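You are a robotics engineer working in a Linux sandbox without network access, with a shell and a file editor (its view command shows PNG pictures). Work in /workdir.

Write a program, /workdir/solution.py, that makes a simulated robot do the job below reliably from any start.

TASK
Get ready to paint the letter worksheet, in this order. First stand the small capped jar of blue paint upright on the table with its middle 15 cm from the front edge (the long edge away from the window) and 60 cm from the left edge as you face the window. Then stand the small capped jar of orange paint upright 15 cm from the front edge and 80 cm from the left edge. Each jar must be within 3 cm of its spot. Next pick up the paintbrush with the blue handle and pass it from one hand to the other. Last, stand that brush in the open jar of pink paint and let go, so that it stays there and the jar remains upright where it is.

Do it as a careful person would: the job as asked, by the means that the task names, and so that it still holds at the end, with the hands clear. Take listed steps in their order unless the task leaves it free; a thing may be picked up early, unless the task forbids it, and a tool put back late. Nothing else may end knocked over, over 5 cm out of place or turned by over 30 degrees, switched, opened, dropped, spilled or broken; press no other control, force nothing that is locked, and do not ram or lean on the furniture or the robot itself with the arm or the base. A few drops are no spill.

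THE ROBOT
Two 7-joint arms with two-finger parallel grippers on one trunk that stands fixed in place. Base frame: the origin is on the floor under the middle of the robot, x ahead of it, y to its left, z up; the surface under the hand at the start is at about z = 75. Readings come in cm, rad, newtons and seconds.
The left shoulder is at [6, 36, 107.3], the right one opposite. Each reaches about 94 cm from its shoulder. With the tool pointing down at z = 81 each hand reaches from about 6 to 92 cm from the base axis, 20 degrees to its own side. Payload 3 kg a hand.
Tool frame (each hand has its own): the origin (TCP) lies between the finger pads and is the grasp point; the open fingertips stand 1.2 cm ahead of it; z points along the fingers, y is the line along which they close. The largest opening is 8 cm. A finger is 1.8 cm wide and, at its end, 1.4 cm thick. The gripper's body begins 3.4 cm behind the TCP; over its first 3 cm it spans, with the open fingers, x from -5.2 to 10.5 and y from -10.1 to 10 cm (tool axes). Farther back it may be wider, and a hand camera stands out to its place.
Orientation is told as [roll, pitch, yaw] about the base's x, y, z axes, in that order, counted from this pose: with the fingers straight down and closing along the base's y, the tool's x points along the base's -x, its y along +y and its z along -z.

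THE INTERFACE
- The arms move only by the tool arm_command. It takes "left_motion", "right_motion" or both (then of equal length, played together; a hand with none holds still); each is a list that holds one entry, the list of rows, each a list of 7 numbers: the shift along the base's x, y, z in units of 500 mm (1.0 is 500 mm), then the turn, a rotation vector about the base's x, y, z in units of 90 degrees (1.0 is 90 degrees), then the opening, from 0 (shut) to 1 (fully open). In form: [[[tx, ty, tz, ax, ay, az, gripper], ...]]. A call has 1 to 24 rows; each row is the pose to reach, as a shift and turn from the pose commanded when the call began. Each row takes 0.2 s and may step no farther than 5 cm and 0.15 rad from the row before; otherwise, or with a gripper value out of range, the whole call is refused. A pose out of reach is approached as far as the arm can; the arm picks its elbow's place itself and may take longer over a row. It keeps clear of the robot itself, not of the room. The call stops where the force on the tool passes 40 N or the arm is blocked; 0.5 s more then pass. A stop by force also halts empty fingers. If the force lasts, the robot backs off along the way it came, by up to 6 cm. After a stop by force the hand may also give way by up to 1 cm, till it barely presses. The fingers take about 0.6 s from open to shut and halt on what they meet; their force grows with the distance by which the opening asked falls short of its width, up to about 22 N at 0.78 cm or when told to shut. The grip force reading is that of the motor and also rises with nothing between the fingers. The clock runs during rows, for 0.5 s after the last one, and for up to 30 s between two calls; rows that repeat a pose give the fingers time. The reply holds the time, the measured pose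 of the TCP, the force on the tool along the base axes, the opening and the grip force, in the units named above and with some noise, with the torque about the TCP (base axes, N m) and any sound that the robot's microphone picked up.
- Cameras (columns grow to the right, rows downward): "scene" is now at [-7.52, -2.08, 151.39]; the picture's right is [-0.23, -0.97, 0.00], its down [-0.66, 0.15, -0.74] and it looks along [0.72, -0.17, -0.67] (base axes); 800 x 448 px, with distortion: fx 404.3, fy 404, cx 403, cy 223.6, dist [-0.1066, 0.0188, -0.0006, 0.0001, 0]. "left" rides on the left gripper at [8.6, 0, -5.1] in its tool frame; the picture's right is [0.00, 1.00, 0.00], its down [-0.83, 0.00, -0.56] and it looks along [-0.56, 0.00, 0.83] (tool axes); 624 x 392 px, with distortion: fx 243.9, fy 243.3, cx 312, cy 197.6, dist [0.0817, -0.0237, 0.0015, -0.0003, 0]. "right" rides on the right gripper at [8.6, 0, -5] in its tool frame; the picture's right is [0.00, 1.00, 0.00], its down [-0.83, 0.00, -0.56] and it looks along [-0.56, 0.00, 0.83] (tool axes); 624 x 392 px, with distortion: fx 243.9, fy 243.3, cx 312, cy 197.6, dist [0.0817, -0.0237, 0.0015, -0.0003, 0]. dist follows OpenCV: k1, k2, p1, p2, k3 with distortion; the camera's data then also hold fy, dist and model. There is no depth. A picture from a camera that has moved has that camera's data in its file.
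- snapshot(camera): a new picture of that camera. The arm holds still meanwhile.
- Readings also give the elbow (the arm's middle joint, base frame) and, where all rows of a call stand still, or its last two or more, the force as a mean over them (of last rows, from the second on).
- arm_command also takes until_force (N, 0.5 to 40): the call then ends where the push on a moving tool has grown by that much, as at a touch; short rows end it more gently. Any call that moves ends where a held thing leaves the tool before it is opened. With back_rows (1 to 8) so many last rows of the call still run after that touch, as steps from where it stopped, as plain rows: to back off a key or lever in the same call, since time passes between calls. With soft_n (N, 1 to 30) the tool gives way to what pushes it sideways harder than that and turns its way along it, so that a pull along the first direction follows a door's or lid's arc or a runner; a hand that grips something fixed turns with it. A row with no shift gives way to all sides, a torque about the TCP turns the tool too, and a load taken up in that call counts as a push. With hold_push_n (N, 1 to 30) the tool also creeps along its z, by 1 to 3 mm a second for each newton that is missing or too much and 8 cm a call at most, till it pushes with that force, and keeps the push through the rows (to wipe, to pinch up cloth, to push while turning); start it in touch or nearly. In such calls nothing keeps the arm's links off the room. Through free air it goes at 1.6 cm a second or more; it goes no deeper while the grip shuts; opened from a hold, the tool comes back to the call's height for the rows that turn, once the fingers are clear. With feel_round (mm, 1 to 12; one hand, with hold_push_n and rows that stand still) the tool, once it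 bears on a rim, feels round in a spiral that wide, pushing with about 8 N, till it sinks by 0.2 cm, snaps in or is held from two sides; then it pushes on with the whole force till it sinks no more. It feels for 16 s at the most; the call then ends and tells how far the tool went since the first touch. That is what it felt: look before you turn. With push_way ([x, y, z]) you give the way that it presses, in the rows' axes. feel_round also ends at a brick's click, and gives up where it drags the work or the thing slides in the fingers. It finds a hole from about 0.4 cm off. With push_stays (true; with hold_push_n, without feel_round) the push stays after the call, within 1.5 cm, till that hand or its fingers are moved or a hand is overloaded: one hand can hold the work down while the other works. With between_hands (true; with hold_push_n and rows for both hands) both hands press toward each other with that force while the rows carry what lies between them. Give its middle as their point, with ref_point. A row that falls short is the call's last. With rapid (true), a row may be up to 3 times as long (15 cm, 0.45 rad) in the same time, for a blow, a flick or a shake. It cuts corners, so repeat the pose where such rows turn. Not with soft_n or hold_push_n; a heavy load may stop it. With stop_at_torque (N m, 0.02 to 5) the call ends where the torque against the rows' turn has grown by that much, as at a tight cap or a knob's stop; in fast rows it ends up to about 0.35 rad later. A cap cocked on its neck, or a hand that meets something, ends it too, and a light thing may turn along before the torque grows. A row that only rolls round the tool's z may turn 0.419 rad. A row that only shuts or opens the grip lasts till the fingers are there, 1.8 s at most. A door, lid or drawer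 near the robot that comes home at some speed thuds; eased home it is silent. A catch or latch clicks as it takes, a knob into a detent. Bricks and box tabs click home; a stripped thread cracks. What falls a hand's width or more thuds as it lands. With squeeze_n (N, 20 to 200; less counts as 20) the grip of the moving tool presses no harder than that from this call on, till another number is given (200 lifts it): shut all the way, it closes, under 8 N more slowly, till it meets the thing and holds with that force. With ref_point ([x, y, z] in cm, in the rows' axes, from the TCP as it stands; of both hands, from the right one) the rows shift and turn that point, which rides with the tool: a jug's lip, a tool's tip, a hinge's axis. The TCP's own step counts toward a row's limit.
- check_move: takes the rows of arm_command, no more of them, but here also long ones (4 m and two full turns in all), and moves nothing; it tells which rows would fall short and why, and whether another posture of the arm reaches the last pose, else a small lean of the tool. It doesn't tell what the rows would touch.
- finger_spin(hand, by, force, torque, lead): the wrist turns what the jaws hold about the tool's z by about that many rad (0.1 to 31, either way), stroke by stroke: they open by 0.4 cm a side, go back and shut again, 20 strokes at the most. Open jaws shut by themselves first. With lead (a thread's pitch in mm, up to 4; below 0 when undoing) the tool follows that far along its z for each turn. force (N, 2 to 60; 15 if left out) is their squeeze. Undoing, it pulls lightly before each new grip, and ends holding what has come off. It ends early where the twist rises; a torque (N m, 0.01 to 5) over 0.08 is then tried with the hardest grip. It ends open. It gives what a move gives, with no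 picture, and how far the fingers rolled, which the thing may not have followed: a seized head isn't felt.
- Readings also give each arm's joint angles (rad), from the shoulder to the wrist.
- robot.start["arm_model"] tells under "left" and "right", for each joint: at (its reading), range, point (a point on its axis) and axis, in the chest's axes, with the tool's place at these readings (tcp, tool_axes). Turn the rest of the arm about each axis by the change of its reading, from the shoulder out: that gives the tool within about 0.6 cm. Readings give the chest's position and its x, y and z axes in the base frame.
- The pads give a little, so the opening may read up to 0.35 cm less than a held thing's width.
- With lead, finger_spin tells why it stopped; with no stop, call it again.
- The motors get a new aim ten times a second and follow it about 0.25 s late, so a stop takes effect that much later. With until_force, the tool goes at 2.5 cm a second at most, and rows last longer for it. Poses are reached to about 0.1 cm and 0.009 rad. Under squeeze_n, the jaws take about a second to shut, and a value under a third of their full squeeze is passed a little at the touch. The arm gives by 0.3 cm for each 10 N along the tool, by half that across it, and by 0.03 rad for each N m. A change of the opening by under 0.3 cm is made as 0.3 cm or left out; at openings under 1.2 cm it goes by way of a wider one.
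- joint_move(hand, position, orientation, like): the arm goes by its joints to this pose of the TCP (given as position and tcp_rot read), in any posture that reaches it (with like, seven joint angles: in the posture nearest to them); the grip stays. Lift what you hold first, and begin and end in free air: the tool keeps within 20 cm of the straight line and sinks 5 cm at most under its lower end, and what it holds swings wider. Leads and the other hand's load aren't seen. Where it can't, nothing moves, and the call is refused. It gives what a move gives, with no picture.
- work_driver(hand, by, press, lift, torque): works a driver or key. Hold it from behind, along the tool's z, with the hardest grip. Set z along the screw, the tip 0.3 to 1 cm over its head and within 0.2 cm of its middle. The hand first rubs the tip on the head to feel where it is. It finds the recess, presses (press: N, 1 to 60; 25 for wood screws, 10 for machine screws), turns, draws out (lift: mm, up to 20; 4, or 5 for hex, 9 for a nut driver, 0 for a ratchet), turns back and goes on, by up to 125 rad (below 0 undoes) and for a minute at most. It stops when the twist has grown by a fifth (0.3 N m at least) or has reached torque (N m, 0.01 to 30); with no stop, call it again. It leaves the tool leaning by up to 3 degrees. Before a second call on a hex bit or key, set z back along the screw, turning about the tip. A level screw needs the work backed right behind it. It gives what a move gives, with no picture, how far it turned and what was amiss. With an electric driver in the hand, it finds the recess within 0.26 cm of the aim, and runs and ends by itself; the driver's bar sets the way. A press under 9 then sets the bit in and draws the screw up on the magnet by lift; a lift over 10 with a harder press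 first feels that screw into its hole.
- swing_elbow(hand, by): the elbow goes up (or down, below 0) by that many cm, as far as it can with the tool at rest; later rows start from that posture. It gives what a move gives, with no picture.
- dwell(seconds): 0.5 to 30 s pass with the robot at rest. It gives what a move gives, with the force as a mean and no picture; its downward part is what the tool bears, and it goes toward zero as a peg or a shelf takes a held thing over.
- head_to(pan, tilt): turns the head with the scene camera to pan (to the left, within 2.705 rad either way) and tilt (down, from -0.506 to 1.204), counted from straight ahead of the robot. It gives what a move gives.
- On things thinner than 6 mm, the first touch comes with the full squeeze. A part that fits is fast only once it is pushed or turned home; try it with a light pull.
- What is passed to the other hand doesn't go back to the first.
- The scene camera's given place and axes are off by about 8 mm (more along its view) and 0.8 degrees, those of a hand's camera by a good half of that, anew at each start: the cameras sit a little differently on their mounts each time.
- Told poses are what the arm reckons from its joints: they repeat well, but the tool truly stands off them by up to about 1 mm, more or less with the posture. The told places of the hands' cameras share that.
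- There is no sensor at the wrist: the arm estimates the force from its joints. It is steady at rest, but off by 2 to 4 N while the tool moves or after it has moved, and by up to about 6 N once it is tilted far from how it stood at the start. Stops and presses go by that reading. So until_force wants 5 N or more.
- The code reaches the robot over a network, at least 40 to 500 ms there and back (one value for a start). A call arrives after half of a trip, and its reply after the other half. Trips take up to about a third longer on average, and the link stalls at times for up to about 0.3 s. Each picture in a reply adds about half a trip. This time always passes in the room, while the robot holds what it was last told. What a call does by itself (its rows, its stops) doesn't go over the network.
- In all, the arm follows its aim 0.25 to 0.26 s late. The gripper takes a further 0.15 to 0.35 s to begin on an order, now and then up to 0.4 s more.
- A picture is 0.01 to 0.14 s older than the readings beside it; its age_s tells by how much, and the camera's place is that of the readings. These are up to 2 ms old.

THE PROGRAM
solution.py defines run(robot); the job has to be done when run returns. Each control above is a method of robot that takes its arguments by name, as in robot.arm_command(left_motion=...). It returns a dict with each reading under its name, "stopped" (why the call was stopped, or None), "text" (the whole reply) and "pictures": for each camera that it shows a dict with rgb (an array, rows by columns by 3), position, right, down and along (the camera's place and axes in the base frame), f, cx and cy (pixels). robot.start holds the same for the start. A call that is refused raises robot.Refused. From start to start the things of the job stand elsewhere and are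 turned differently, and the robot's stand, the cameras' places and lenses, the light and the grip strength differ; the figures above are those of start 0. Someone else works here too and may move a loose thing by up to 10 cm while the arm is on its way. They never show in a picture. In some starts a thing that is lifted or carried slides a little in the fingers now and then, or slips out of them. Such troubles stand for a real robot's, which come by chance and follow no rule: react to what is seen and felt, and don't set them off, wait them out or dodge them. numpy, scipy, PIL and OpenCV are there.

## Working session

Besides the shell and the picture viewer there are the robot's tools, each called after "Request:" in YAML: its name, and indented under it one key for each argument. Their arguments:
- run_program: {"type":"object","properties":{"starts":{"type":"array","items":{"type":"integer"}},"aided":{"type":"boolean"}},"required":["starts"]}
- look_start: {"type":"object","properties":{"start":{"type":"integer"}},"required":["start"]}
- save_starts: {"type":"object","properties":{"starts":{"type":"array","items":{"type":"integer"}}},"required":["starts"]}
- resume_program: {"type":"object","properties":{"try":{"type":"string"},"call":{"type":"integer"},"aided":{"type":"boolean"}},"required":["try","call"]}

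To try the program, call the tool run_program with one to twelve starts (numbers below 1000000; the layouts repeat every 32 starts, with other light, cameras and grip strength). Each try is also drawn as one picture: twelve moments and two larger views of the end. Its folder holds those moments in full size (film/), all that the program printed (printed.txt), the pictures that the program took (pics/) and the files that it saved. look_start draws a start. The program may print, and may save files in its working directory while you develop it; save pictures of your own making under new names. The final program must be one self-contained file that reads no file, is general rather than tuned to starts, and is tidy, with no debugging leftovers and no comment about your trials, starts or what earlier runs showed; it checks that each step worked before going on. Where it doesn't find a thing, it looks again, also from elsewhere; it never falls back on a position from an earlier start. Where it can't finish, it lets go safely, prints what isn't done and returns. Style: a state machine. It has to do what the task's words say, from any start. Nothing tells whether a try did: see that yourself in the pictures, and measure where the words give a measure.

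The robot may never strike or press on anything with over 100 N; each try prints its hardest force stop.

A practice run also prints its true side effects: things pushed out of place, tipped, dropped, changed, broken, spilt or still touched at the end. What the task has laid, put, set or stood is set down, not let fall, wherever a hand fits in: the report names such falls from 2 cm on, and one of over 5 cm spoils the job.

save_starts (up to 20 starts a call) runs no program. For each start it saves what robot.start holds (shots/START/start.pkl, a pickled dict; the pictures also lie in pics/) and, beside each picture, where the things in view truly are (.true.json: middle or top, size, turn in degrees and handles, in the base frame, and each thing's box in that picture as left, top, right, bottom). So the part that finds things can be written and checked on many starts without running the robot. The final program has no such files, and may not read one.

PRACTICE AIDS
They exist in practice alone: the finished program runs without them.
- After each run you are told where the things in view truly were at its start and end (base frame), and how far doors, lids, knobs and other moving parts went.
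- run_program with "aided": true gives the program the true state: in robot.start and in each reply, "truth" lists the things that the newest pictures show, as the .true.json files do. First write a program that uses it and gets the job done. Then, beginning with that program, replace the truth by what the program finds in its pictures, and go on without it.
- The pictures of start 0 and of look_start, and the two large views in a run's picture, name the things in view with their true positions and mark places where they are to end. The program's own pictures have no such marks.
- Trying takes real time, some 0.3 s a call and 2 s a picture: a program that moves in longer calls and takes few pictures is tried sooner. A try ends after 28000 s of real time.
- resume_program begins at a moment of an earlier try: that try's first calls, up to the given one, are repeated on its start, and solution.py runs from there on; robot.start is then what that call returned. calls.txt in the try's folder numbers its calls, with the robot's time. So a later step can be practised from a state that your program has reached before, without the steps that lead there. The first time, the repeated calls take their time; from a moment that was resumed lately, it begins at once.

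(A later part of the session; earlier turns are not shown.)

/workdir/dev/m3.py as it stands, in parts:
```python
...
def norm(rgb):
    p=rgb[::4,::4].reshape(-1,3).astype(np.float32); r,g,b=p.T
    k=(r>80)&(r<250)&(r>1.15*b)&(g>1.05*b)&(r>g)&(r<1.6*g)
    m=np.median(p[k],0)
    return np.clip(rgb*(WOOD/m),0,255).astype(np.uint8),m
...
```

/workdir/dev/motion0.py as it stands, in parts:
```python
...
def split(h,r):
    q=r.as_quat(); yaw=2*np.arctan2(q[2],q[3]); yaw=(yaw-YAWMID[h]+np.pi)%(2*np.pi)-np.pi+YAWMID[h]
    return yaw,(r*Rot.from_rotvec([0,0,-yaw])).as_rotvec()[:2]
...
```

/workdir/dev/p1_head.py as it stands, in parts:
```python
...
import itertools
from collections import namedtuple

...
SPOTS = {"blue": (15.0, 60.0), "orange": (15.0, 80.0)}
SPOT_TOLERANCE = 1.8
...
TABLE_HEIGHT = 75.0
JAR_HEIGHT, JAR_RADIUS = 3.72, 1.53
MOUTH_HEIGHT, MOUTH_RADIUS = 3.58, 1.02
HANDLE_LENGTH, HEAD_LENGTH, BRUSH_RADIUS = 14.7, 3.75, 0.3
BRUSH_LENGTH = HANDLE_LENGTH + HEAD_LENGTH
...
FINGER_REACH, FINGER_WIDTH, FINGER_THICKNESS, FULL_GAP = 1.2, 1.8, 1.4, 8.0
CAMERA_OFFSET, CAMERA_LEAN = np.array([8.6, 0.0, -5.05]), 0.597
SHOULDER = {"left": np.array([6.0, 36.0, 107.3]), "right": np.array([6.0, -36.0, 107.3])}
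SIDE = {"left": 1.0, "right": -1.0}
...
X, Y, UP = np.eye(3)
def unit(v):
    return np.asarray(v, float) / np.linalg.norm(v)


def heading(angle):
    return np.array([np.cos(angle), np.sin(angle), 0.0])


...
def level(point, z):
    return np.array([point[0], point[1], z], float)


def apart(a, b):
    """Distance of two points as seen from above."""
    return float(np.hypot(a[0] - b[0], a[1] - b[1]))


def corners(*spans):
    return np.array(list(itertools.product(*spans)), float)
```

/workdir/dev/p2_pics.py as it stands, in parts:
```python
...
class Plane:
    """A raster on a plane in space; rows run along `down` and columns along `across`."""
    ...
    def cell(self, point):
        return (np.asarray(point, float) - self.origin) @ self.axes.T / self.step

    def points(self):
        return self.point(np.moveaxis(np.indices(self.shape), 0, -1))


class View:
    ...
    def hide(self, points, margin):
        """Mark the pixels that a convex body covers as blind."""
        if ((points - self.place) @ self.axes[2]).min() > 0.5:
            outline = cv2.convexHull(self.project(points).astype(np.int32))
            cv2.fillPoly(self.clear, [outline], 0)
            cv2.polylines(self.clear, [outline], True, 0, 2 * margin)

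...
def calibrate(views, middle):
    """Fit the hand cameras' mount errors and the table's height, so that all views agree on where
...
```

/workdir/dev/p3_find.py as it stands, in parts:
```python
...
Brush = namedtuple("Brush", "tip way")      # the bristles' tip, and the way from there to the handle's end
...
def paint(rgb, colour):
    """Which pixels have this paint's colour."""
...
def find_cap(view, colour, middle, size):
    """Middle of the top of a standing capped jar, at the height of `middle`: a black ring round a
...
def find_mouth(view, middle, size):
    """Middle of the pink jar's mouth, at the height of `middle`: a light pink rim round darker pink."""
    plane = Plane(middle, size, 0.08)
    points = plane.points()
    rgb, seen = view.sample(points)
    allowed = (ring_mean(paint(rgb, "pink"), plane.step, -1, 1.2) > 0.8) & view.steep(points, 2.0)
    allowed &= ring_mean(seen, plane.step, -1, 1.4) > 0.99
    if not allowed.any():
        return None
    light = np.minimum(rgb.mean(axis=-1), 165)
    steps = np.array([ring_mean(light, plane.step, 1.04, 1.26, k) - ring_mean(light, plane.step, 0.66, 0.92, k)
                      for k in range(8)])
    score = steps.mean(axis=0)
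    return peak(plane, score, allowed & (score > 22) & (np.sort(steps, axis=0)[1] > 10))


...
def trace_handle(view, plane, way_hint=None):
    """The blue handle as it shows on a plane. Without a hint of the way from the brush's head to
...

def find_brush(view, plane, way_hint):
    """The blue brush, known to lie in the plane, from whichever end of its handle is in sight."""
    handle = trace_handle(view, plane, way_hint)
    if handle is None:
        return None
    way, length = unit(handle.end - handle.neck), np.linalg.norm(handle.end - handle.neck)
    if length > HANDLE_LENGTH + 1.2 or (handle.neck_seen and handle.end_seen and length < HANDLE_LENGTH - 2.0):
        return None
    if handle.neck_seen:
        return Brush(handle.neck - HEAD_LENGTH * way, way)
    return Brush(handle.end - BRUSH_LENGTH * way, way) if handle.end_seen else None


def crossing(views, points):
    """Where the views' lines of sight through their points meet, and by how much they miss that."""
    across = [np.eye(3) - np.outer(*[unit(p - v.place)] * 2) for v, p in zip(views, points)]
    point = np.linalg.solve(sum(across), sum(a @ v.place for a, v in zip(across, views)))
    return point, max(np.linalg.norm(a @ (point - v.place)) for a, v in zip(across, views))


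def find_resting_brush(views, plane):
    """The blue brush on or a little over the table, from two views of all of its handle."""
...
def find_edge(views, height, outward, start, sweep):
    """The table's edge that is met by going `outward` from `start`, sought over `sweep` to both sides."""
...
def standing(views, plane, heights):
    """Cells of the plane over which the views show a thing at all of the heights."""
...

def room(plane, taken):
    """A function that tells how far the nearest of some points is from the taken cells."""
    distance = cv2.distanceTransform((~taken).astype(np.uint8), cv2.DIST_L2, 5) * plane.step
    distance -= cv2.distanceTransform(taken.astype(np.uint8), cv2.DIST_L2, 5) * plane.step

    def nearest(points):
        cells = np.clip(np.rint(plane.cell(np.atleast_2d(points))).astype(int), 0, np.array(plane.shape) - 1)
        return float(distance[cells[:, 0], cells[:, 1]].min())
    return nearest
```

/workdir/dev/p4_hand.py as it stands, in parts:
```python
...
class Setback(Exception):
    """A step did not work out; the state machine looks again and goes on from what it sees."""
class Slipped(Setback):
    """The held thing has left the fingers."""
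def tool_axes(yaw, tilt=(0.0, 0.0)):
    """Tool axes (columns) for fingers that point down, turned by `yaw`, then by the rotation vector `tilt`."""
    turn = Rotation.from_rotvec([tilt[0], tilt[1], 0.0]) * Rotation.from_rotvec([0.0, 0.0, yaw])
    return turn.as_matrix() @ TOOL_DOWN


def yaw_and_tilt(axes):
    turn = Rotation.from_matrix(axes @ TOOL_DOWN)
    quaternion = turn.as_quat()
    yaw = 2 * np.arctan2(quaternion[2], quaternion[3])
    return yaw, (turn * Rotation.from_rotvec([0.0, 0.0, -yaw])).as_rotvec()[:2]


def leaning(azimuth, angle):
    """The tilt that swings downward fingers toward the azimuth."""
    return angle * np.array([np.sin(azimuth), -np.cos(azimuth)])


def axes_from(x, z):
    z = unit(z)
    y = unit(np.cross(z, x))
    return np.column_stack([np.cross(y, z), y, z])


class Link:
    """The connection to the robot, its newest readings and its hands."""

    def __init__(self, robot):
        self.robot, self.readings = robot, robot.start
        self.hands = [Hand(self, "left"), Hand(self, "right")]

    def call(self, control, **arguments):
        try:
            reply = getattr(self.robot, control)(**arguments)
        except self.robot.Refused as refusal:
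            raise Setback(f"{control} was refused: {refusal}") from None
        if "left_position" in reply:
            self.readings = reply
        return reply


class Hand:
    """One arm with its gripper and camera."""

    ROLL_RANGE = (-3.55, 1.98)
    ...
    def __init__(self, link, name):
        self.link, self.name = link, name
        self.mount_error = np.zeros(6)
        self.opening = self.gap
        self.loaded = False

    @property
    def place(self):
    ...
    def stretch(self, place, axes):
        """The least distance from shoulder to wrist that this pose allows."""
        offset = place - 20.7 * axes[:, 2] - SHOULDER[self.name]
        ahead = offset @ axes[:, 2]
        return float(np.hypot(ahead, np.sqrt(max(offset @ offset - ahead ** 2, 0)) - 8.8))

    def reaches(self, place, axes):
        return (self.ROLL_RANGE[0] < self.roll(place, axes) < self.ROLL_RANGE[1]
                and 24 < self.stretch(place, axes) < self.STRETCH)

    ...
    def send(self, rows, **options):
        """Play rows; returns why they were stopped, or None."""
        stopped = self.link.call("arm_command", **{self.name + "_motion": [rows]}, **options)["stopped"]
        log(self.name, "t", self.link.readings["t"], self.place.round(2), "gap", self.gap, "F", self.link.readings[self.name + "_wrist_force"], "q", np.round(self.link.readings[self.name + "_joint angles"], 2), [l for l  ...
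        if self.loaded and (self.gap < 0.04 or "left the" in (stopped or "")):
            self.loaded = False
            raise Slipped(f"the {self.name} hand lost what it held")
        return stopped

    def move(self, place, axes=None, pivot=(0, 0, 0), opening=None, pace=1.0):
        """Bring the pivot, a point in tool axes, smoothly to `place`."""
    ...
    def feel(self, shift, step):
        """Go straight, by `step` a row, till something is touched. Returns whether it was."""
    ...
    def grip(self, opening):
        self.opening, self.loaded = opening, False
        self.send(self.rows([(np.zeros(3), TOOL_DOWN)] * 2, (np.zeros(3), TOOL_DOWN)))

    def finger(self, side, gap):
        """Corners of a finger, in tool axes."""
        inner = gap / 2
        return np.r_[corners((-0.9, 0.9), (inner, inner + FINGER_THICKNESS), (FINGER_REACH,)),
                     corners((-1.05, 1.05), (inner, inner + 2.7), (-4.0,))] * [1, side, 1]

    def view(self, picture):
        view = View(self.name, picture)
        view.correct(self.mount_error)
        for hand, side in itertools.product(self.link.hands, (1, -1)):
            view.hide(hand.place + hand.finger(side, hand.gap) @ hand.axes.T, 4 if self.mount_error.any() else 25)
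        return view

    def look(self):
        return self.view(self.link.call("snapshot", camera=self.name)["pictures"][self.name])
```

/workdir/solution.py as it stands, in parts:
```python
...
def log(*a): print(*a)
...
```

```bash
cd /workdir/dev; python3 - <<'E'
s=open('p3_find.py').read()
a=s.index('def find_brush('); b=s.index('def crossing(')
s=s[:a]+'''def find_brush(view, expected, normal, by_end=False):
    """The blue brush in the plane through the expected one, placed by its handle's neck or end."""
    across = unit(np.cross(normal, expected.way))
    plane = Plane(expected.tip + 11 * expected.way, (36, 30), 0.07, expected.way, across)
    handle = trace_handle(view, plane, expected.way)
    if handle is None or not (handle.end_seen if by_end else handle.neck_seen):
        return None
    way = unit(handle.end - handle.neck)
    return Brush(handle.end - BRUSH_LENGTH * way if by_end else handle.neck - HEAD_LENGTH * way, way)


'''+s[b:]
s=s.replace('''paint(rgb, "pink"), plane.step, -1, 1.2) > 0.8)''','''paint(rgb, "pink"), plane.step, -1, 1.2) > 0.65)''')
s=s[:s.index('def room(')]+'''class Obstacles:
    """What stands on the table round a point, as maps of low, jar-high and tall things."""

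    CLASSES = (((0.4,), 2.0), ((1.5, 2.3, 3.1), 4.2), ((5.0, 6.5), 10.0))    # heights seen at, greatest height

    def __init__(self, views, middle, table):
        self.plane, self.table = Plane(level(middle, table), (44, 44), 0.1), table
        self.taken = [standing(views, self.plane, heights) for heights, _ in self.CLASSES]
        self.leave_out(middle, middle, 0.0)

    def leave_out(self, start, end, radius):
        """Clear the cells near a line: the thing that is to be gripped is no obstacle."""
        own = np.zeros(self.plane.shape, np.uint8)
        if radius:
            ends = [tuple(np.rint(self.plane.cell(point))[::-1].astype(int).tolist()) for point in (start, end)]
            cv2.line(own, *ends, 1, int(2 * radius / self.plane.step))
        self.distances = []
        for taken in self.taken:
            taken &= own == 0
            outside, inside = (cv2.distanceTransform(mask.astype(np.uint8), cv2.DIST_L2, 5) for mask in (~taken, taken))
            self.distances.append((outside - inside) * self.plane.step)

    def room(self, points):
        """The least distance, seen from above, from the points to things that reach their height."""
        rows, columns = np.clip(np.rint(self.plane.cell(points)).astype(int), 0, self.plane.shape[0] - 1).T
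        return min(distance[rows, columns][points[:, 2] < self.table + top].min(initial=9.0)
                   for distance, (_, top) in zip(self.distances, self.CLASSES))


'''
open('p3_find.py','w').write(s)

s=open('p4_hand.py').read()
s=s.replace('''            self.readings = reply
        return reply
''','''            self.readings = reply
            for hand in self.hands:
                if hand.load and hand.gap < EMPTY_GAP:
                    lost, hand.load = hand.load, None
                    raise Slipped(f"the {hand.name} hand lost the {lost}")
        return reply
''')
s=s.replace("self.loaded = False\n\n    @property","self.load = None\n\n    @property")
s=s.replace('''        if self.loaded and (self.gap < 0.04 or "left the" in (stopped or "")):
            self.loaded = False
            raise Slipped(f"the {self.name} hand lost what it held")
        return stopped
''','''        return stopped
''')
a=s.index('        log(self.name, "t"'); b=s.index('\n',a)
s=s[:a]+s[b+1:]
s=s.replace('''        stopped = self.link.call("arm_command", **{self.name + "_motion": [rows]}, **options)["stopped"]
        return stopped
''','''        return self.link.call("arm_command", **{self.name + "_motion": [rows]}, **options)["stopped"]
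''')
s=s.replace("self.opening, self.loaded = opening, False","self.opening, self.load = opening, None")
s=s.replace('''        for hand, side in itertools.product(self.link.hands, (1, -1)):
            view.hide(hand.place + hand.finger(side, hand.gap) @ hand.axes.T, 4 if self.mount_error.any() else 25)
''','''        for hand, side in itertools.product(self.link.hands, (1, -1)):
            if hand is self or side * (view.place - hand.place) @ hand.axes[:, 1] > 0:
                fingers = hand.place + hand.finger(side, hand.gap) @ hand.axes.T
                view.hide(fingers, 4 if self.mount_error.any() else 25)
''')
s=s.replace('''class Link:''','''def aligned(held_way, way, closing):
    """Tool axes that turn a way given in tool axes into `way`, with the fingers closing along `closing`."""
    return axes_from(closing, way) @ axes_from(Y, held_way).T


def gripper_outline(opening):
    """Points on the fingers and on the near faces of the gripper's body and camera, in tool axes."""
    fingers = [(x, side * (opening / 2 + share * thickness), z)
               for z, thickness in ((FINGER_REACH, FINGER_THICKNESS), (-0.5, 1.5), (-2.0, 2.1))
               for x in (-0.9, 0.0, 0.9) for share in (0.0, 0.5, 1.0) for side in (1, -1)]
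    return np.r_[fingers, corners((-5.2, -2.5, 0.0, 3.3), np.linspace(-10, 10, 11), (-3.4,)),
                 corners((5.5, 8.0, 10.5), (-2.4, 0.0, 2.4), (-3.4,))]


class Link:''')
open('p4_hand.py','w').write(s)
s=open('p1_head.py').read()
s=s.replace("CAMERA_OFFSET, CAMERA_LEAN","EMPTY_GAP = 0.05\nCAMERA_OFFSET, CAMERA_LEAN").replace("from collections import namedtuple","from collections import Counter, namedtuple")
open('p1_head.py','w').write(s)
E
cat > p5_job.py <<'E'
# ----------------------------------------------------------------------------------------- job

Grasp = namedtuple("Grasp", "place axes opening cost")

MIDDLE = np.array([60.0, 0.0, TABLE_HEIGHT])
PARK = {"left": (40.0, 48.0, 102.0), "right": (42.0, -46.0, 102.0)}
SURVEY = {"left": [((45, 58, 100), 0.9, (0, 0)), ((48, 14, 100), -1.57, (0, 0)), ((58, 10, 98), -2.8, (0, 0)),
                   ((60, 12, 96), -0.8, (0.3, 0.3)), ((56, 12, 96), 0.0, (0, 0))],
          "right": [((48, -10, 100), 1.57, (0, 0)), ((58, -8, 98), 2.8, (0, 0)),
                    ((60, -8, 96), 0.8, (-0.3, 0.3)), ((54, -8, 96), 0.0, (0, 0))]}
LOOKOUTS = [(45, 10), (68, 15), (68, -12), (45, -22), (45, 35)]
HOVER = 13.0                    # height of the TCP over the table for close looks and for travel
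JAR_GRIP_HEIGHT, JAR_LIFT, JAR_OPENING = 2.6, 4.3, 4.6
HANDOVER, HANDOVER_AZIMUTH, END_GRIP = (46.0, -20.0), 1.26, 2.4
PATIENCE = 8


def in_hand(hand, brush):
    """A gripped brush in tool axes; it lies midway between the fingers."""
    flat = np.array([1.0, 0.0, 1.0])
    return Brush((brush.tip - hand.place) @ hand.axes * flat, unit(brush.way @ hand.axes * flat))


def in_room(hand, held):
    return Brush(hand.place + hand.axes @ held.tip, hand.axes @ held.way)


class Job:
    """The state machine. Each state is a method that does one step, checks it and returns the next
    state. A step that goes wrong raises Setback, which leads to `recover`."""

    def __init__(self, robot):
        self.link = Link(robot)
        self.left, self.right = self.link.hands
        self.views = [hand.view(robot.start["pictures"][hand.name]) for hand in self.link.hands]
        self.table, self.spots = TABLE_HEIGHT, None
        self.last_seen = {}
        self.brush = self.held = self.obstacles = self.grasp = None
        self.failed_grasps = []
        self.done = dict.fromkeys(["survey", "blue jar", "orange jar", "pass", "brush in jar", "check"], False)
        self.setbacks = Counter()

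    def run(self):
        state = self.choose
        while state:
            try:
                state = state()
            except Setback as setback:
                print(f"{state.__name__}: {setback}")
                self.setbacks[self.step] += 1
                state = self.recover if self.setbacks[self.step] <= PATIENCE else self.give_up

    @property
    def step(self):
        return next((step for step, done in self.done.items() if not done), None)

    @property
    def colour(self):
        return self.step.split()[0]

    # Moving about and searching.

    def rise(self, hand):
        if hand.place[2] < self.table + HOVER - 1:
            hand.move(level(hand.place, self.table + HOVER), pace=0.6)

    def park(self, hand):
        if np.linalg.norm(hand.place - PARK[hand.name]) > 1:
            self.rise(hand)
            hand.move(PARK[hand.name], tool_axes(0.0), opening=FULL_GAP)

    def make_way(self, hand):
        self.park(self.right if hand is self.left else self.left)

    def watch(self, hand, target, turn, height=HOVER):
        """A view from over the target, or from as near as the arm gets, turned from the arm's line."""
        place = level(target, self.table + height)
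        axes = tool_axes(hand.bearing(place) + turn)
        place -= 2.0 * heading(hand.bearing(place) + turn)
        place -= max(hand.stretch(place, axes) - hand.STRETCH + 1, 0) * 1.05 * heading(hand.bearing(place))
        self.rise(hand)
        hand.move(place, axes, opening=FULL_GAP)
        return hand.look()

    def leads(self, hand, thing, glimpse):
        """Places where a thing may be: where it was last, then wherever wider views show it."""
        last = [self.last_seen[thing]] if thing in self.last_seen else []
        yield from last
        for turn in (0.0, 1.5 * SIDE[hand.name]):
            for target in last + LOOKOUTS:
                lead = glimpse(self.watch(hand, target, turn, 24.0))
                if lead is not None:
                    yield lead

    def locate(self, hand, thing, glimpse, measure):
        """Find a thing and measure it in two close views. Returns the result and those views."""
        self.make_way(hand)
        for target in self.leads(hand, thing, glimpse):
            for turns in ((0.9, -0.7), (-1.3, 0.2)):
                views = [self.watch(hand, target, turn) for turn in turns]
                found = measure(views, target)
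                if found is not None:
                    return found, views
                target = next((lead for lead in map(glimpse, views[::-1]) if lead is not None), None)
                if target is None:
                    break
        self.last_seen.pop(thing, None)
        raise Setback(f"the {thing} is not to be found")

    def glimpse_cap(self, view, colour):
        return find_cap(view, colour, level(view.place, self.table + JAR_HEIGHT), (80, 80))

    def glimpse_mouth(self, view):
        return find_mouth(view, level(view.place, self.table + MOUTH_HEIGHT), (72, 72))

    def glimpse_brush(self, view):
        handle = trace_handle(view, Plane(level(MIDDLE, self.table + 0.3), (76, 110), 0.1))
        return None if handle is None else (2 * handle.neck + handle.end) / 3

    def measure_cap(self, views, colour, target):
        """Where an upright jar's cap is: both views agree only if it is at its proper height."""
        caps = [find_cap(view, colour, level(target, self.table + JAR_HEIGHT), (16, 16)) for view in views]
        return None if any(cap is None for cap in caps) or apart(*caps) > 0.5 else np.mean(caps, axis=0)

    def choose_grasp(self, hand, grasps):
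        """The grasp with the most room, at the least cost, that is in reach and has not failed before."""
        def merit(grasp):
            outline = grasp.place + gripper_outline(grasp.opening) @ grasp.axes.T
            failures = sum(apart(grasp.place, old.place) < 1.2 and np.trace(grasp.axes.T @ old.axes) > 2.8
                           for old in self.failed_grasps)
            return min(self.obstacles.room(outline), 0.7) - grasp.cost - failures
        grasps = [grasp for grasp in grasps if hand.reaches(grasp.place, grasp.axes)]
        if not grasps:
            raise Setback(f"no grasp is in the {hand.name} hand's reach")
        return max(grasps, key=merit)

    def measure_held(self, holder, watcher, by_end=False):
        """Look with one hand at how the other one holds the brush."""
        expected = in_room(holder, self.held)
        brush = find_brush(watcher.look(), expected, holder.axes[:, 1], by_end)
        if brush is None or np.linalg.norm(np.cross(brush.tip - holder.place, brush.way)) > 2.0:
            raise Setback(f"the brush doesn't show in the {holder.name} hand")
        self.held = in_hand(holder, brush)
        return in_room(holder, self.held)

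    # The states.

    def choose(self):
        return {"survey": self.survey, "blue jar": self.find_jar, "orange jar": self.find_jar,
                "pass": self.find_brush, "brush in jar": self.find_brush, "check": self.check_all,
                None: self.finish}[self.step]

    def survey(self):
        """Look over the table, fit the cameras' mounts, and find the edges, the spots and the things."""
        shift = self.setbacks["survey"] * np.array([-1.5, 1.0, 0.5])
        for hand in self.link.hands:
            self.make_way(hand)
            for place, yaw, tilt in SURVEY[hand.name]:
                hand.move(place + shift, tool_axes(yaw, tilt), opening=FULL_GAP)
                self.views.append(hand.look())
        self.views = self.views[-18:]
        fit = calibrate(self.views, MIDDLE)
        if fit is None:
            raise Setback("the views of the table don't agree")
        errors, self.table = fit
        self.left.mount_error, self.right.mount_error = errors["left"], errors["right"]
        edges = [find_edge(self.views, self.table, -X, (48, 10), 45), find_edge(self.views, self.table, Y, (55, 58), 25)]
        if None in edges or abs(edges[0].normal @ edges[1].normal) > 0.08:
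            raise Setback("the table's front and left edges don't both show")
        normals, offsets = np.array([edge.normal[:2] for edge in edges]), np.array([edge.offset for edge in edges])
        self.spots = {colour: level(np.linalg.solve(normals, offsets + distances), self.table)
                      for colour, distances in SPOTS.items()}
        glimpses = {"blue jar": lambda view: self.glimpse_cap(view, "blue"),
                    "orange jar": lambda view: self.glimpse_cap(view, "orange"),
                    "pink jar": self.glimpse_mouth, "brush": self.glimpse_brush}
        for thing, glimpse in glimpses.items():
            leads = list(itertools.islice((lead for lead in map(glimpse, self.views[::-1]) if lead is not None), 3))
            if leads:
                self.last_seen[thing] = np.median(leads, axis=0)
        plane = Plane(level(MIDDLE, self.table + 0.3), (76, 110), 0.1)
        handles = [handle for handle in (trace_handle(view, plane) for view in self.views[-7:]) if handle]
        if handles:
            neck, end = min(handles, key=lambda handle: abs(apart(handle.neck, handle.end) - HANDLE_LENGTH))[:2]
            self.brush = Brush(neck - HEAD_LENGTH * unit(end - neck), unit(end - neck))
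        self.done["survey"] = True
        return self.choose

    def find_jar(self):
        cap, views = self.locate(self.left, self.step, lambda view: self.glimpse_cap(view, self.colour),
                                 lambda views, target: self.measure_cap(views, self.colour, target))
        self.last_seen[self.step] = cap
        if apart(cap, self.spots[self.colour]) < SPOT_TOLERANCE:
            self.done[self.step] = True
            return self.choose
        self.obstacles = Obstacles(views, cap, self.table)
        self.obstacles.leave_out(cap, cap, JAR_RADIUS + 0.8)
        return self.pick_jar

    def pick_jar(self):
        hand, cap = self.left, self.last_seen[self.step]
        bearing = hand.bearing(cap)
        grasp = self.choose_grasp(hand, [
            Grasp(level(cap, self.table + JAR_GRIP_HEIGHT), tool_axes(bearing + turn, leaning(bearing, lean)),
                  JAR_OPENING, 0.05 * abs(turn) + 3 * lean)
            for turn in np.arange(-3.3, 1.6, 0.15) for lean in (0.0, 0.12, 0.24)])
        hand.move(grasp.place + 8 * UP, grasp.axes, opening=grasp.opening)
        hand.move(grasp.place + 4 * UP, pace=0.6)
        now = find_cap(hand.look(), self.colour, cap, (24, 24))
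        if now is None or apart(now, cap) > 0.4:
            self.last_seen[self.step] = cap if now is None else now
            raise Setback(f"the {self.step} is no longer where it was")
        if hand.feel(grasp.place - hand.place, 0.25):
            self.failed_grasps.append(grasp)
            raise Setback("the fingers met something on the way down")
        hand.grip(0.0)
        if not 2 * JAR_RADIUS - 0.6 < hand.gap < 2 * JAR_RADIUS + 0.2:
            raise Setback(f"the fingers did not close on the {self.step}")
        hand.load = self.step
        hand.move(hand.place + JAR_LIFT * UP, pace=0.3)
        return self.set_down_jar

    def free_spot(self):
        """The jar's spot, or a point within its tolerance if the brush lies there."""
        spot = self.spots[self.colour]
        if self.brush is None:
            return spot
        along = np.clip((spot - self.brush.tip) @ self.brush.way, 0, BRUSH_LENGTH)
        away = level(spot - self.brush.tip - along * self.brush.way, 0.0)
        return spot + np.clip(JAR_RADIUS + 0.8 - np.linalg.norm(away), 0, SPOT_TOLERANCE - 0.2) * unit(away + 1e-6 * X)

    def lower_jar(self):
        """Lower the held jar till it stands, and let go."""
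        hand = self.left
        for height, step in ((JAR_GRIP_HEIGHT + 1.5, 0.25), (JAR_GRIP_HEIGHT - 0.6, 0.08)):
            touched = hand.place[2] > self.table + height and hand.feel(level(hand.place, self.table + height) - hand.place, step)
        if not touched:
            raise Setback("the jar did not meet the table")
        hand.grip(JAR_OPENING)
        hand.move(hand.place + 4 * UP, pace=0.3)

    def set_down_jar(self):
        spot = self.free_spot()
        self.left.move(level(spot, self.table + JAR_GRIP_HEIGHT + JAR_LIFT), pace=0.5)
        self.last_seen[self.step] = spot
        self.lower_jar()
        return self.find_jar

    def find_brush(self):
        hand = self.left if self.done["pass"] else self.right
        self.brush, views = self.locate(hand, "brush", self.glimpse_brush, lambda views, target: find_resting_brush(
            views, Plane(level(target, self.table + BRUSH_RADIUS), (40, 40), 0.07)))
        tip, way = self.brush
        self.last_seen["brush"] = tip + 9 * way
        self.obstacles = Obstacles(views, tip + 9 * way, self.table)
        self.obstacles.leave_out(tip, tip + BRUSH_LENGTH * way, 0.75)
        return self.pick_brush

    def brush_grasps(self, hand):
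        """Grasps across the handle: near the head before the pass, near the end after it."""
        tip, way = self.brush
        flat = unit(level(way, 0.0))
        distances, best = (np.arange(5.5, 11.1, 0.5), 7.5) if hand is self.right else (np.arange(11.0, 16.1, 1.0), 14.0)
        for distance, side, pitch, (opening, offset) in itertools.product(
                distances, (1, -1), (0.0, 0.15, 0.3, 0.45, -0.15, -0.3),
                ((2.2, 0.0), (1.6, 0.0), (1.2, 0.0), (1.2, 0.2), (1.2, -0.2))):
            axes = axes_from(side * flat, side * np.sin(pitch) * flat - np.cos(pitch) * UP)
            point = tip + distance * way + offset * axes[:, 1]
            depth = min(0.7, point[2] - self.table) - 0.9 * abs(np.sin(pitch))
            place = point - (FINGER_REACH - depth / np.cos(pitch)) * axes[:, 2]
            cost = 0.03 * abs(distance - best) + 0.1 * (2.2 - opening) + 0.3 * abs(offset)
            if hand is self.right:
                body = ((place + gripper_outline(0.0) @ axes.T - tip) @ way).max()
                if body < BRUSH_LENGTH - END_GRIP + 3.4 - 1.8:
                    yield Grasp(place, axes, opening, cost + 0.8 * abs(pitch) + 0.05 * (side > 0))
            else:
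                yield Grasp(place, axes, opening, cost + 0.5 + axes[:, 2] @ way)

    def pick_brush(self):
        hand = self.left if self.done["pass"] else self.right
        grasp = self.choose_grasp(hand, self.brush_grasps(hand))
        hand.move(level(grasp.place, self.table + HOVER), grasp.axes, opening=grasp.opening)
        hand.move(grasp.place + 7 * UP, pace=0.6)
        now = find_brush(hand.look(), self.brush, UP)
        distance = (grasp.place - self.brush.tip) @ self.brush.way
        if now is None or apart(now.tip, self.brush.tip) > 1.0 or abs(
                (now.tip - self.brush.tip + distance * (now.way - self.brush.way)) @ grasp.axes[:, 1]) > 0.3:
            raise Setback("the brush is no longer where it was")
        lowest = (grasp.place + gripper_outline(0.0) @ grasp.axes.T)[:, 2].min() - self.table
        hand.feel(grasp.place + 1.2 * UP - hand.place, 0.3) or hand.feel(
            grasp.place - (0.3 if lowest < 0.05 else 0.0) * UP - hand.place, 0.08)
        if hand.place[2] > grasp.place[2] + 0.25:
            self.failed_grasps.append(grasp)
            raise Setback("the fingers met something on the way down")
        hand.grip(0.0)
        if not EMPTY_GAP < hand.gap < 0.8:
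            self.failed_grasps.append(grasp)
            raise Setback("the fingers did not close on the brush")
        hand.load, self.held = "brush", in_hand(hand, self.brush)
        hand.move(hand.place + 4 * UP, pace=0.3)
        self.rise(hand)
        return self.aim_brush if self.done["pass"] else self.pass_brush

    def pass_brush(self):
        """The right hand holds the handle up toward the left, which comes along it onto its end."""
        giver, taker = self.right, self.left
        slope = np.arccos(self.held.way[2]) / 2
        way = np.cos(slope) * heading(HANDOVER_AZIMUTH) + np.sin(slope) * UP
        closing = heading(HANDOVER_AZIMUTH + np.pi / 2)
        axes = min((aligned(self.held.way, way, side * closing) for side in (1, -1)), key=lambda axes: axes[2, 2])
        giver.move(level(HANDOVER, self.table + HOVER + 1), axes, pace=0.7)
        brush = in_room(giver, self.held)
        for ahead, aside in ((8.0, 6.0), (3.0, 0.0)):
            axes = axes_from(closing, -brush.way)
            taker.move(brush.tip + (BRUSH_LENGTH + ahead) * brush.way + aside * axes[:, 0], axes, opening=3.2)
            brush = self.measure_held(giver, taker, by_end=True)
        axes = axes_from(closing, -brush.way)
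        taker.move(brush.tip + (BRUSH_LENGTH + 1.8) * brush.way, axes, pace=0.4)
        taker.feel(brush.tip + (BRUSH_LENGTH - END_GRIP) * brush.way - taker.place, 0.4)
        taker.grip(0.0)
        if not EMPTY_GAP < taker.gap < 0.8:
            raise Setback("the left fingers did not close on the handle")
        taker.load, self.held = "brush", in_hand(taker, brush)
        giver.grip(3.0)
        self.done["pass"] = True
        giver.move(giver.place - 12 * giver.axes[:, 2], opening=FULL_GAP, pace=0.5)
        self.measure_held(taker, giver)
        return self.aim_brush

    def brush_axes(self, mouth, slant):
        """Tool axes that hold the brush bristles down, its handle leaning by `slant` toward the shoulder."""
        azimuth = self.left.bearing(mouth)
        way = np.cos(slant) * UP - np.sin(slant) * heading(azimuth)
        return aligned(self.held.way, way, heading(azimuth + np.pi / 2))

    def aim_brush(self):
        hand = self.left
        self.park(self.right)
        mouth = self.last_seen["pink jar"]
        for height in (9.0, 4.2):
            axes = self.brush_axes(mouth, 0.2)
            hand.move(mouth + height * axes @ self.held.way, axes, pivot=self.held.tip, pace=0.7)
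            mouth = self.glimpse_mouth(hand.look())
            if mouth is None:
                raise Setback("the pink jar doesn't show")
            self.last_seen["pink jar"] = mouth
        azimuth = hand.bearing(mouth) + np.pi / 2
        axes = tool_axes(azimuth, leaning(azimuth, 0.66))
        self.right.move(mouth - 30 * heading(azimuth) + 18 * UP, axes, pivot=CAMERA_OFFSET)
        self.measure_held(hand, self.right)
        return self.insert_brush

    def insert_brush(self):
        hand, mouth = self.left, self.last_seen["pink jar"]
        axes = self.brush_axes(mouth, 0.2)
        way = axes @ self.held.way
        hand.move(mouth + 0.8 * way, axes, pivot=self.held.tip, pace=0.4)
        hand.look(), self.right.look()
        print("touch", hand.feel(-(MOUTH_HEIGHT + 1.2) * way, 0.1), in_room(hand, self.held), mouth)
        hand.look(), self.right.look()
        hand.move(in_room(hand, self.held).tip + 0.1 * UP, self.brush_axes(mouth, 0.27), pivot=self.held.tip, pace=0.2)
        self.right.look()
        hand.grip(3.0)
        self.right.look()
        hand.move(hand.place - 6 * hand.axes[:, 2], pace=0.4)
        hand.look(), self.right.look()
        self.done["brush in jar"] = True
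        return self.choose

    def check_all(self):
        self.done["check"] = True
        return self.choose

    def recover(self):
        return self.give_up

    def give_up(self):
        print("Not done:", ", ".join(step for step, done in self.done.items() if not done))

    def finish(self):
        for hand in self.link.hands:
            self.park(hand)
        print("The job is done.")


def run(robot):
    Job(robot).run()
E
cat > p9_debug.py <<'E'


# debug wrappers
np.set_printoptions(precision=2, suppress=True, linewidth=200)
import pickle as _pickle
_log = open("log.txt", "w")
def _p(*a): print(*a, file=_log, flush=True)
_call = Link.call
_n = [0]
def _logged(self, control, **arguments):
    _n[0] += 1
    try:
        return _call(self, control, **arguments)
    finally:
        r = self.readings
        if control == "arm_command":
            name = "left" if "left_motion" in arguments else "right"
            extra = [l for l in r["text"].split("\n") if l.strip() and not l.startswith(("left_", "right_", "t:", "chest", "head", "left joints", "right joints"))]
            _p(_n[0], name, "t", r["t"], np.round(r[name + "_position"], 2), "gap", r[name + "_finger_gap"], "F", r[name + "_wrist_force"], "q", np.round(r[name + "_joint angles"], 2), r["stopped"], extra)
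        else:
            _p(_n[0], control, arguments)
            _snap[_n[0]] = {k: r[k] for k in r if k.startswith(("left_", "right_"))}
_snap = {}
Link.call = _logged
def _wrap(name):
    f = getattr(Job, name)
    def g(self, *a, **k):
        _p(">>", name)
        try:
            out = f(self, *a, **k)
        except Setback as e:
            _p("!!", name, e)
            raise
        finally:
            _pickle.dump({"snap": _snap, "err": {h.name: h.mount_error for h in self.link.hands}, "table": self.table}, open("state.pkl", "wb"))
        if name in ("survey",): _p(self.table, self.spots, self.last_seen, self.brush, self.left.mount_error, self.right.mount_error)
        if name in ("find_jar",): _p(self.last_seen)
        if name in ("find_brush",): _p(self.brush)
        if name == "measure_held": _p(self.held)
        if name == "choose_grasp": _p(out.place, np.round(yaw_and_tilt(out.axes)[0], 2), yaw_and_tilt(out.axes)[1], out.opening, round(out.cost, 2), "room", round(float(self.obstacles.room(out.place + gripper_outline(out.opening) @ out.axes.T)), 2))
        return out
    g.__name__ = name
    setattr(Job, name, g)
for _name in [n for n in vars(Job) if n in ("survey find_jar pick_jar set_down_jar find_brush pick_brush pass_brush aim_brush insert_brush release_brush check_brush check_all recover give_up finish measure_held choose_grasp find_lying_jar stand_jar lay_down_brush").split()]:
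    _wrap(_name)
E
cat > mk.sh <<'E'
cd /workdir/dev
if [ "$1" = final ]; then cat p1_head.py p2_pics.py p3_find.py p4_hand.py p5_job.py > ../solution.py
else cat p1_head.py p2_pics.py p3_find.py p4_hand.py p5_job.py p9_debug.py $1 > ../solution.py; fi
python3 -m py_compile ../solution.py && rm -rf ../__pycache__
E
tail -3 p4_hand.py | cat -A | tail -3; sh mk.sh
```

```text
        return self.view(self.link.call("snapshot", camera=self.name)["pictures"][self.name])$
$
$
```

Request:
run_program:
  starts: [18]

```text
start 18: the program ran to its end; ended at 239 s after 109 calls; force stops 0; side effects: none; picture: runs/008_start18/film.png
truly, at the start (base frame, cm): 
truly, at the end (base frame, cm): paint jar middle [39.1, 21.9, 76.8], turned -55.0 degrees; painting table top [65.0, 10.0, 75.0], turned -90.0 degrees; paint jar middle [39.1, 1.9, 76.8], turned 148.0 degrees; round brush middle [66.3, 19.2, 83.3], turned -18.0 degrees; paint jar middle [70.4, 17.8, 76.8], turned 136.0 degrees; number block middle [54.9, 53.0, 76.7], turned -93.0 degrees; number block middle [54.5, 59.2, 76.7], turned -78.0 degrees; crayon middle [58.0, 45.5, 75.4], turned 3.0 degrees; crayon middle [58.6, 43.1, 75.4], turned -4.0 degrees; crayon middle [58.0, 40.7, 75.4], turned 2.0 degrees; letter block middle [61.0, 53.6, 76.7], turned -86.0 degrees; crayon middle [58.6, 38.3, 75.4], turned -2.0 degrees; number block middle [54.9, 65.4, 76.7], turned -95.0 degrees; shape worksheet middle [62.5, -40.0, 75.0], its own corners [[51.5, -25.5, 75.0], [52.5, -55.2, 75.0], [73.5, -54.5, 75.0], [72.5, -24.8, 75.0]], 100% lying open; jar cap middle [39.1, 21.9, 78.3], turned -55.0 degrees; letter block middle [61.4, 59.8, 76.7], turned -99.0 degrees
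touch True Brush(tip=array([71.39, 17.58, 75.34]), way=array([-0.2 ,  0.05,  0.98])) [70.58 17.82 78.59]
The job is done.
```

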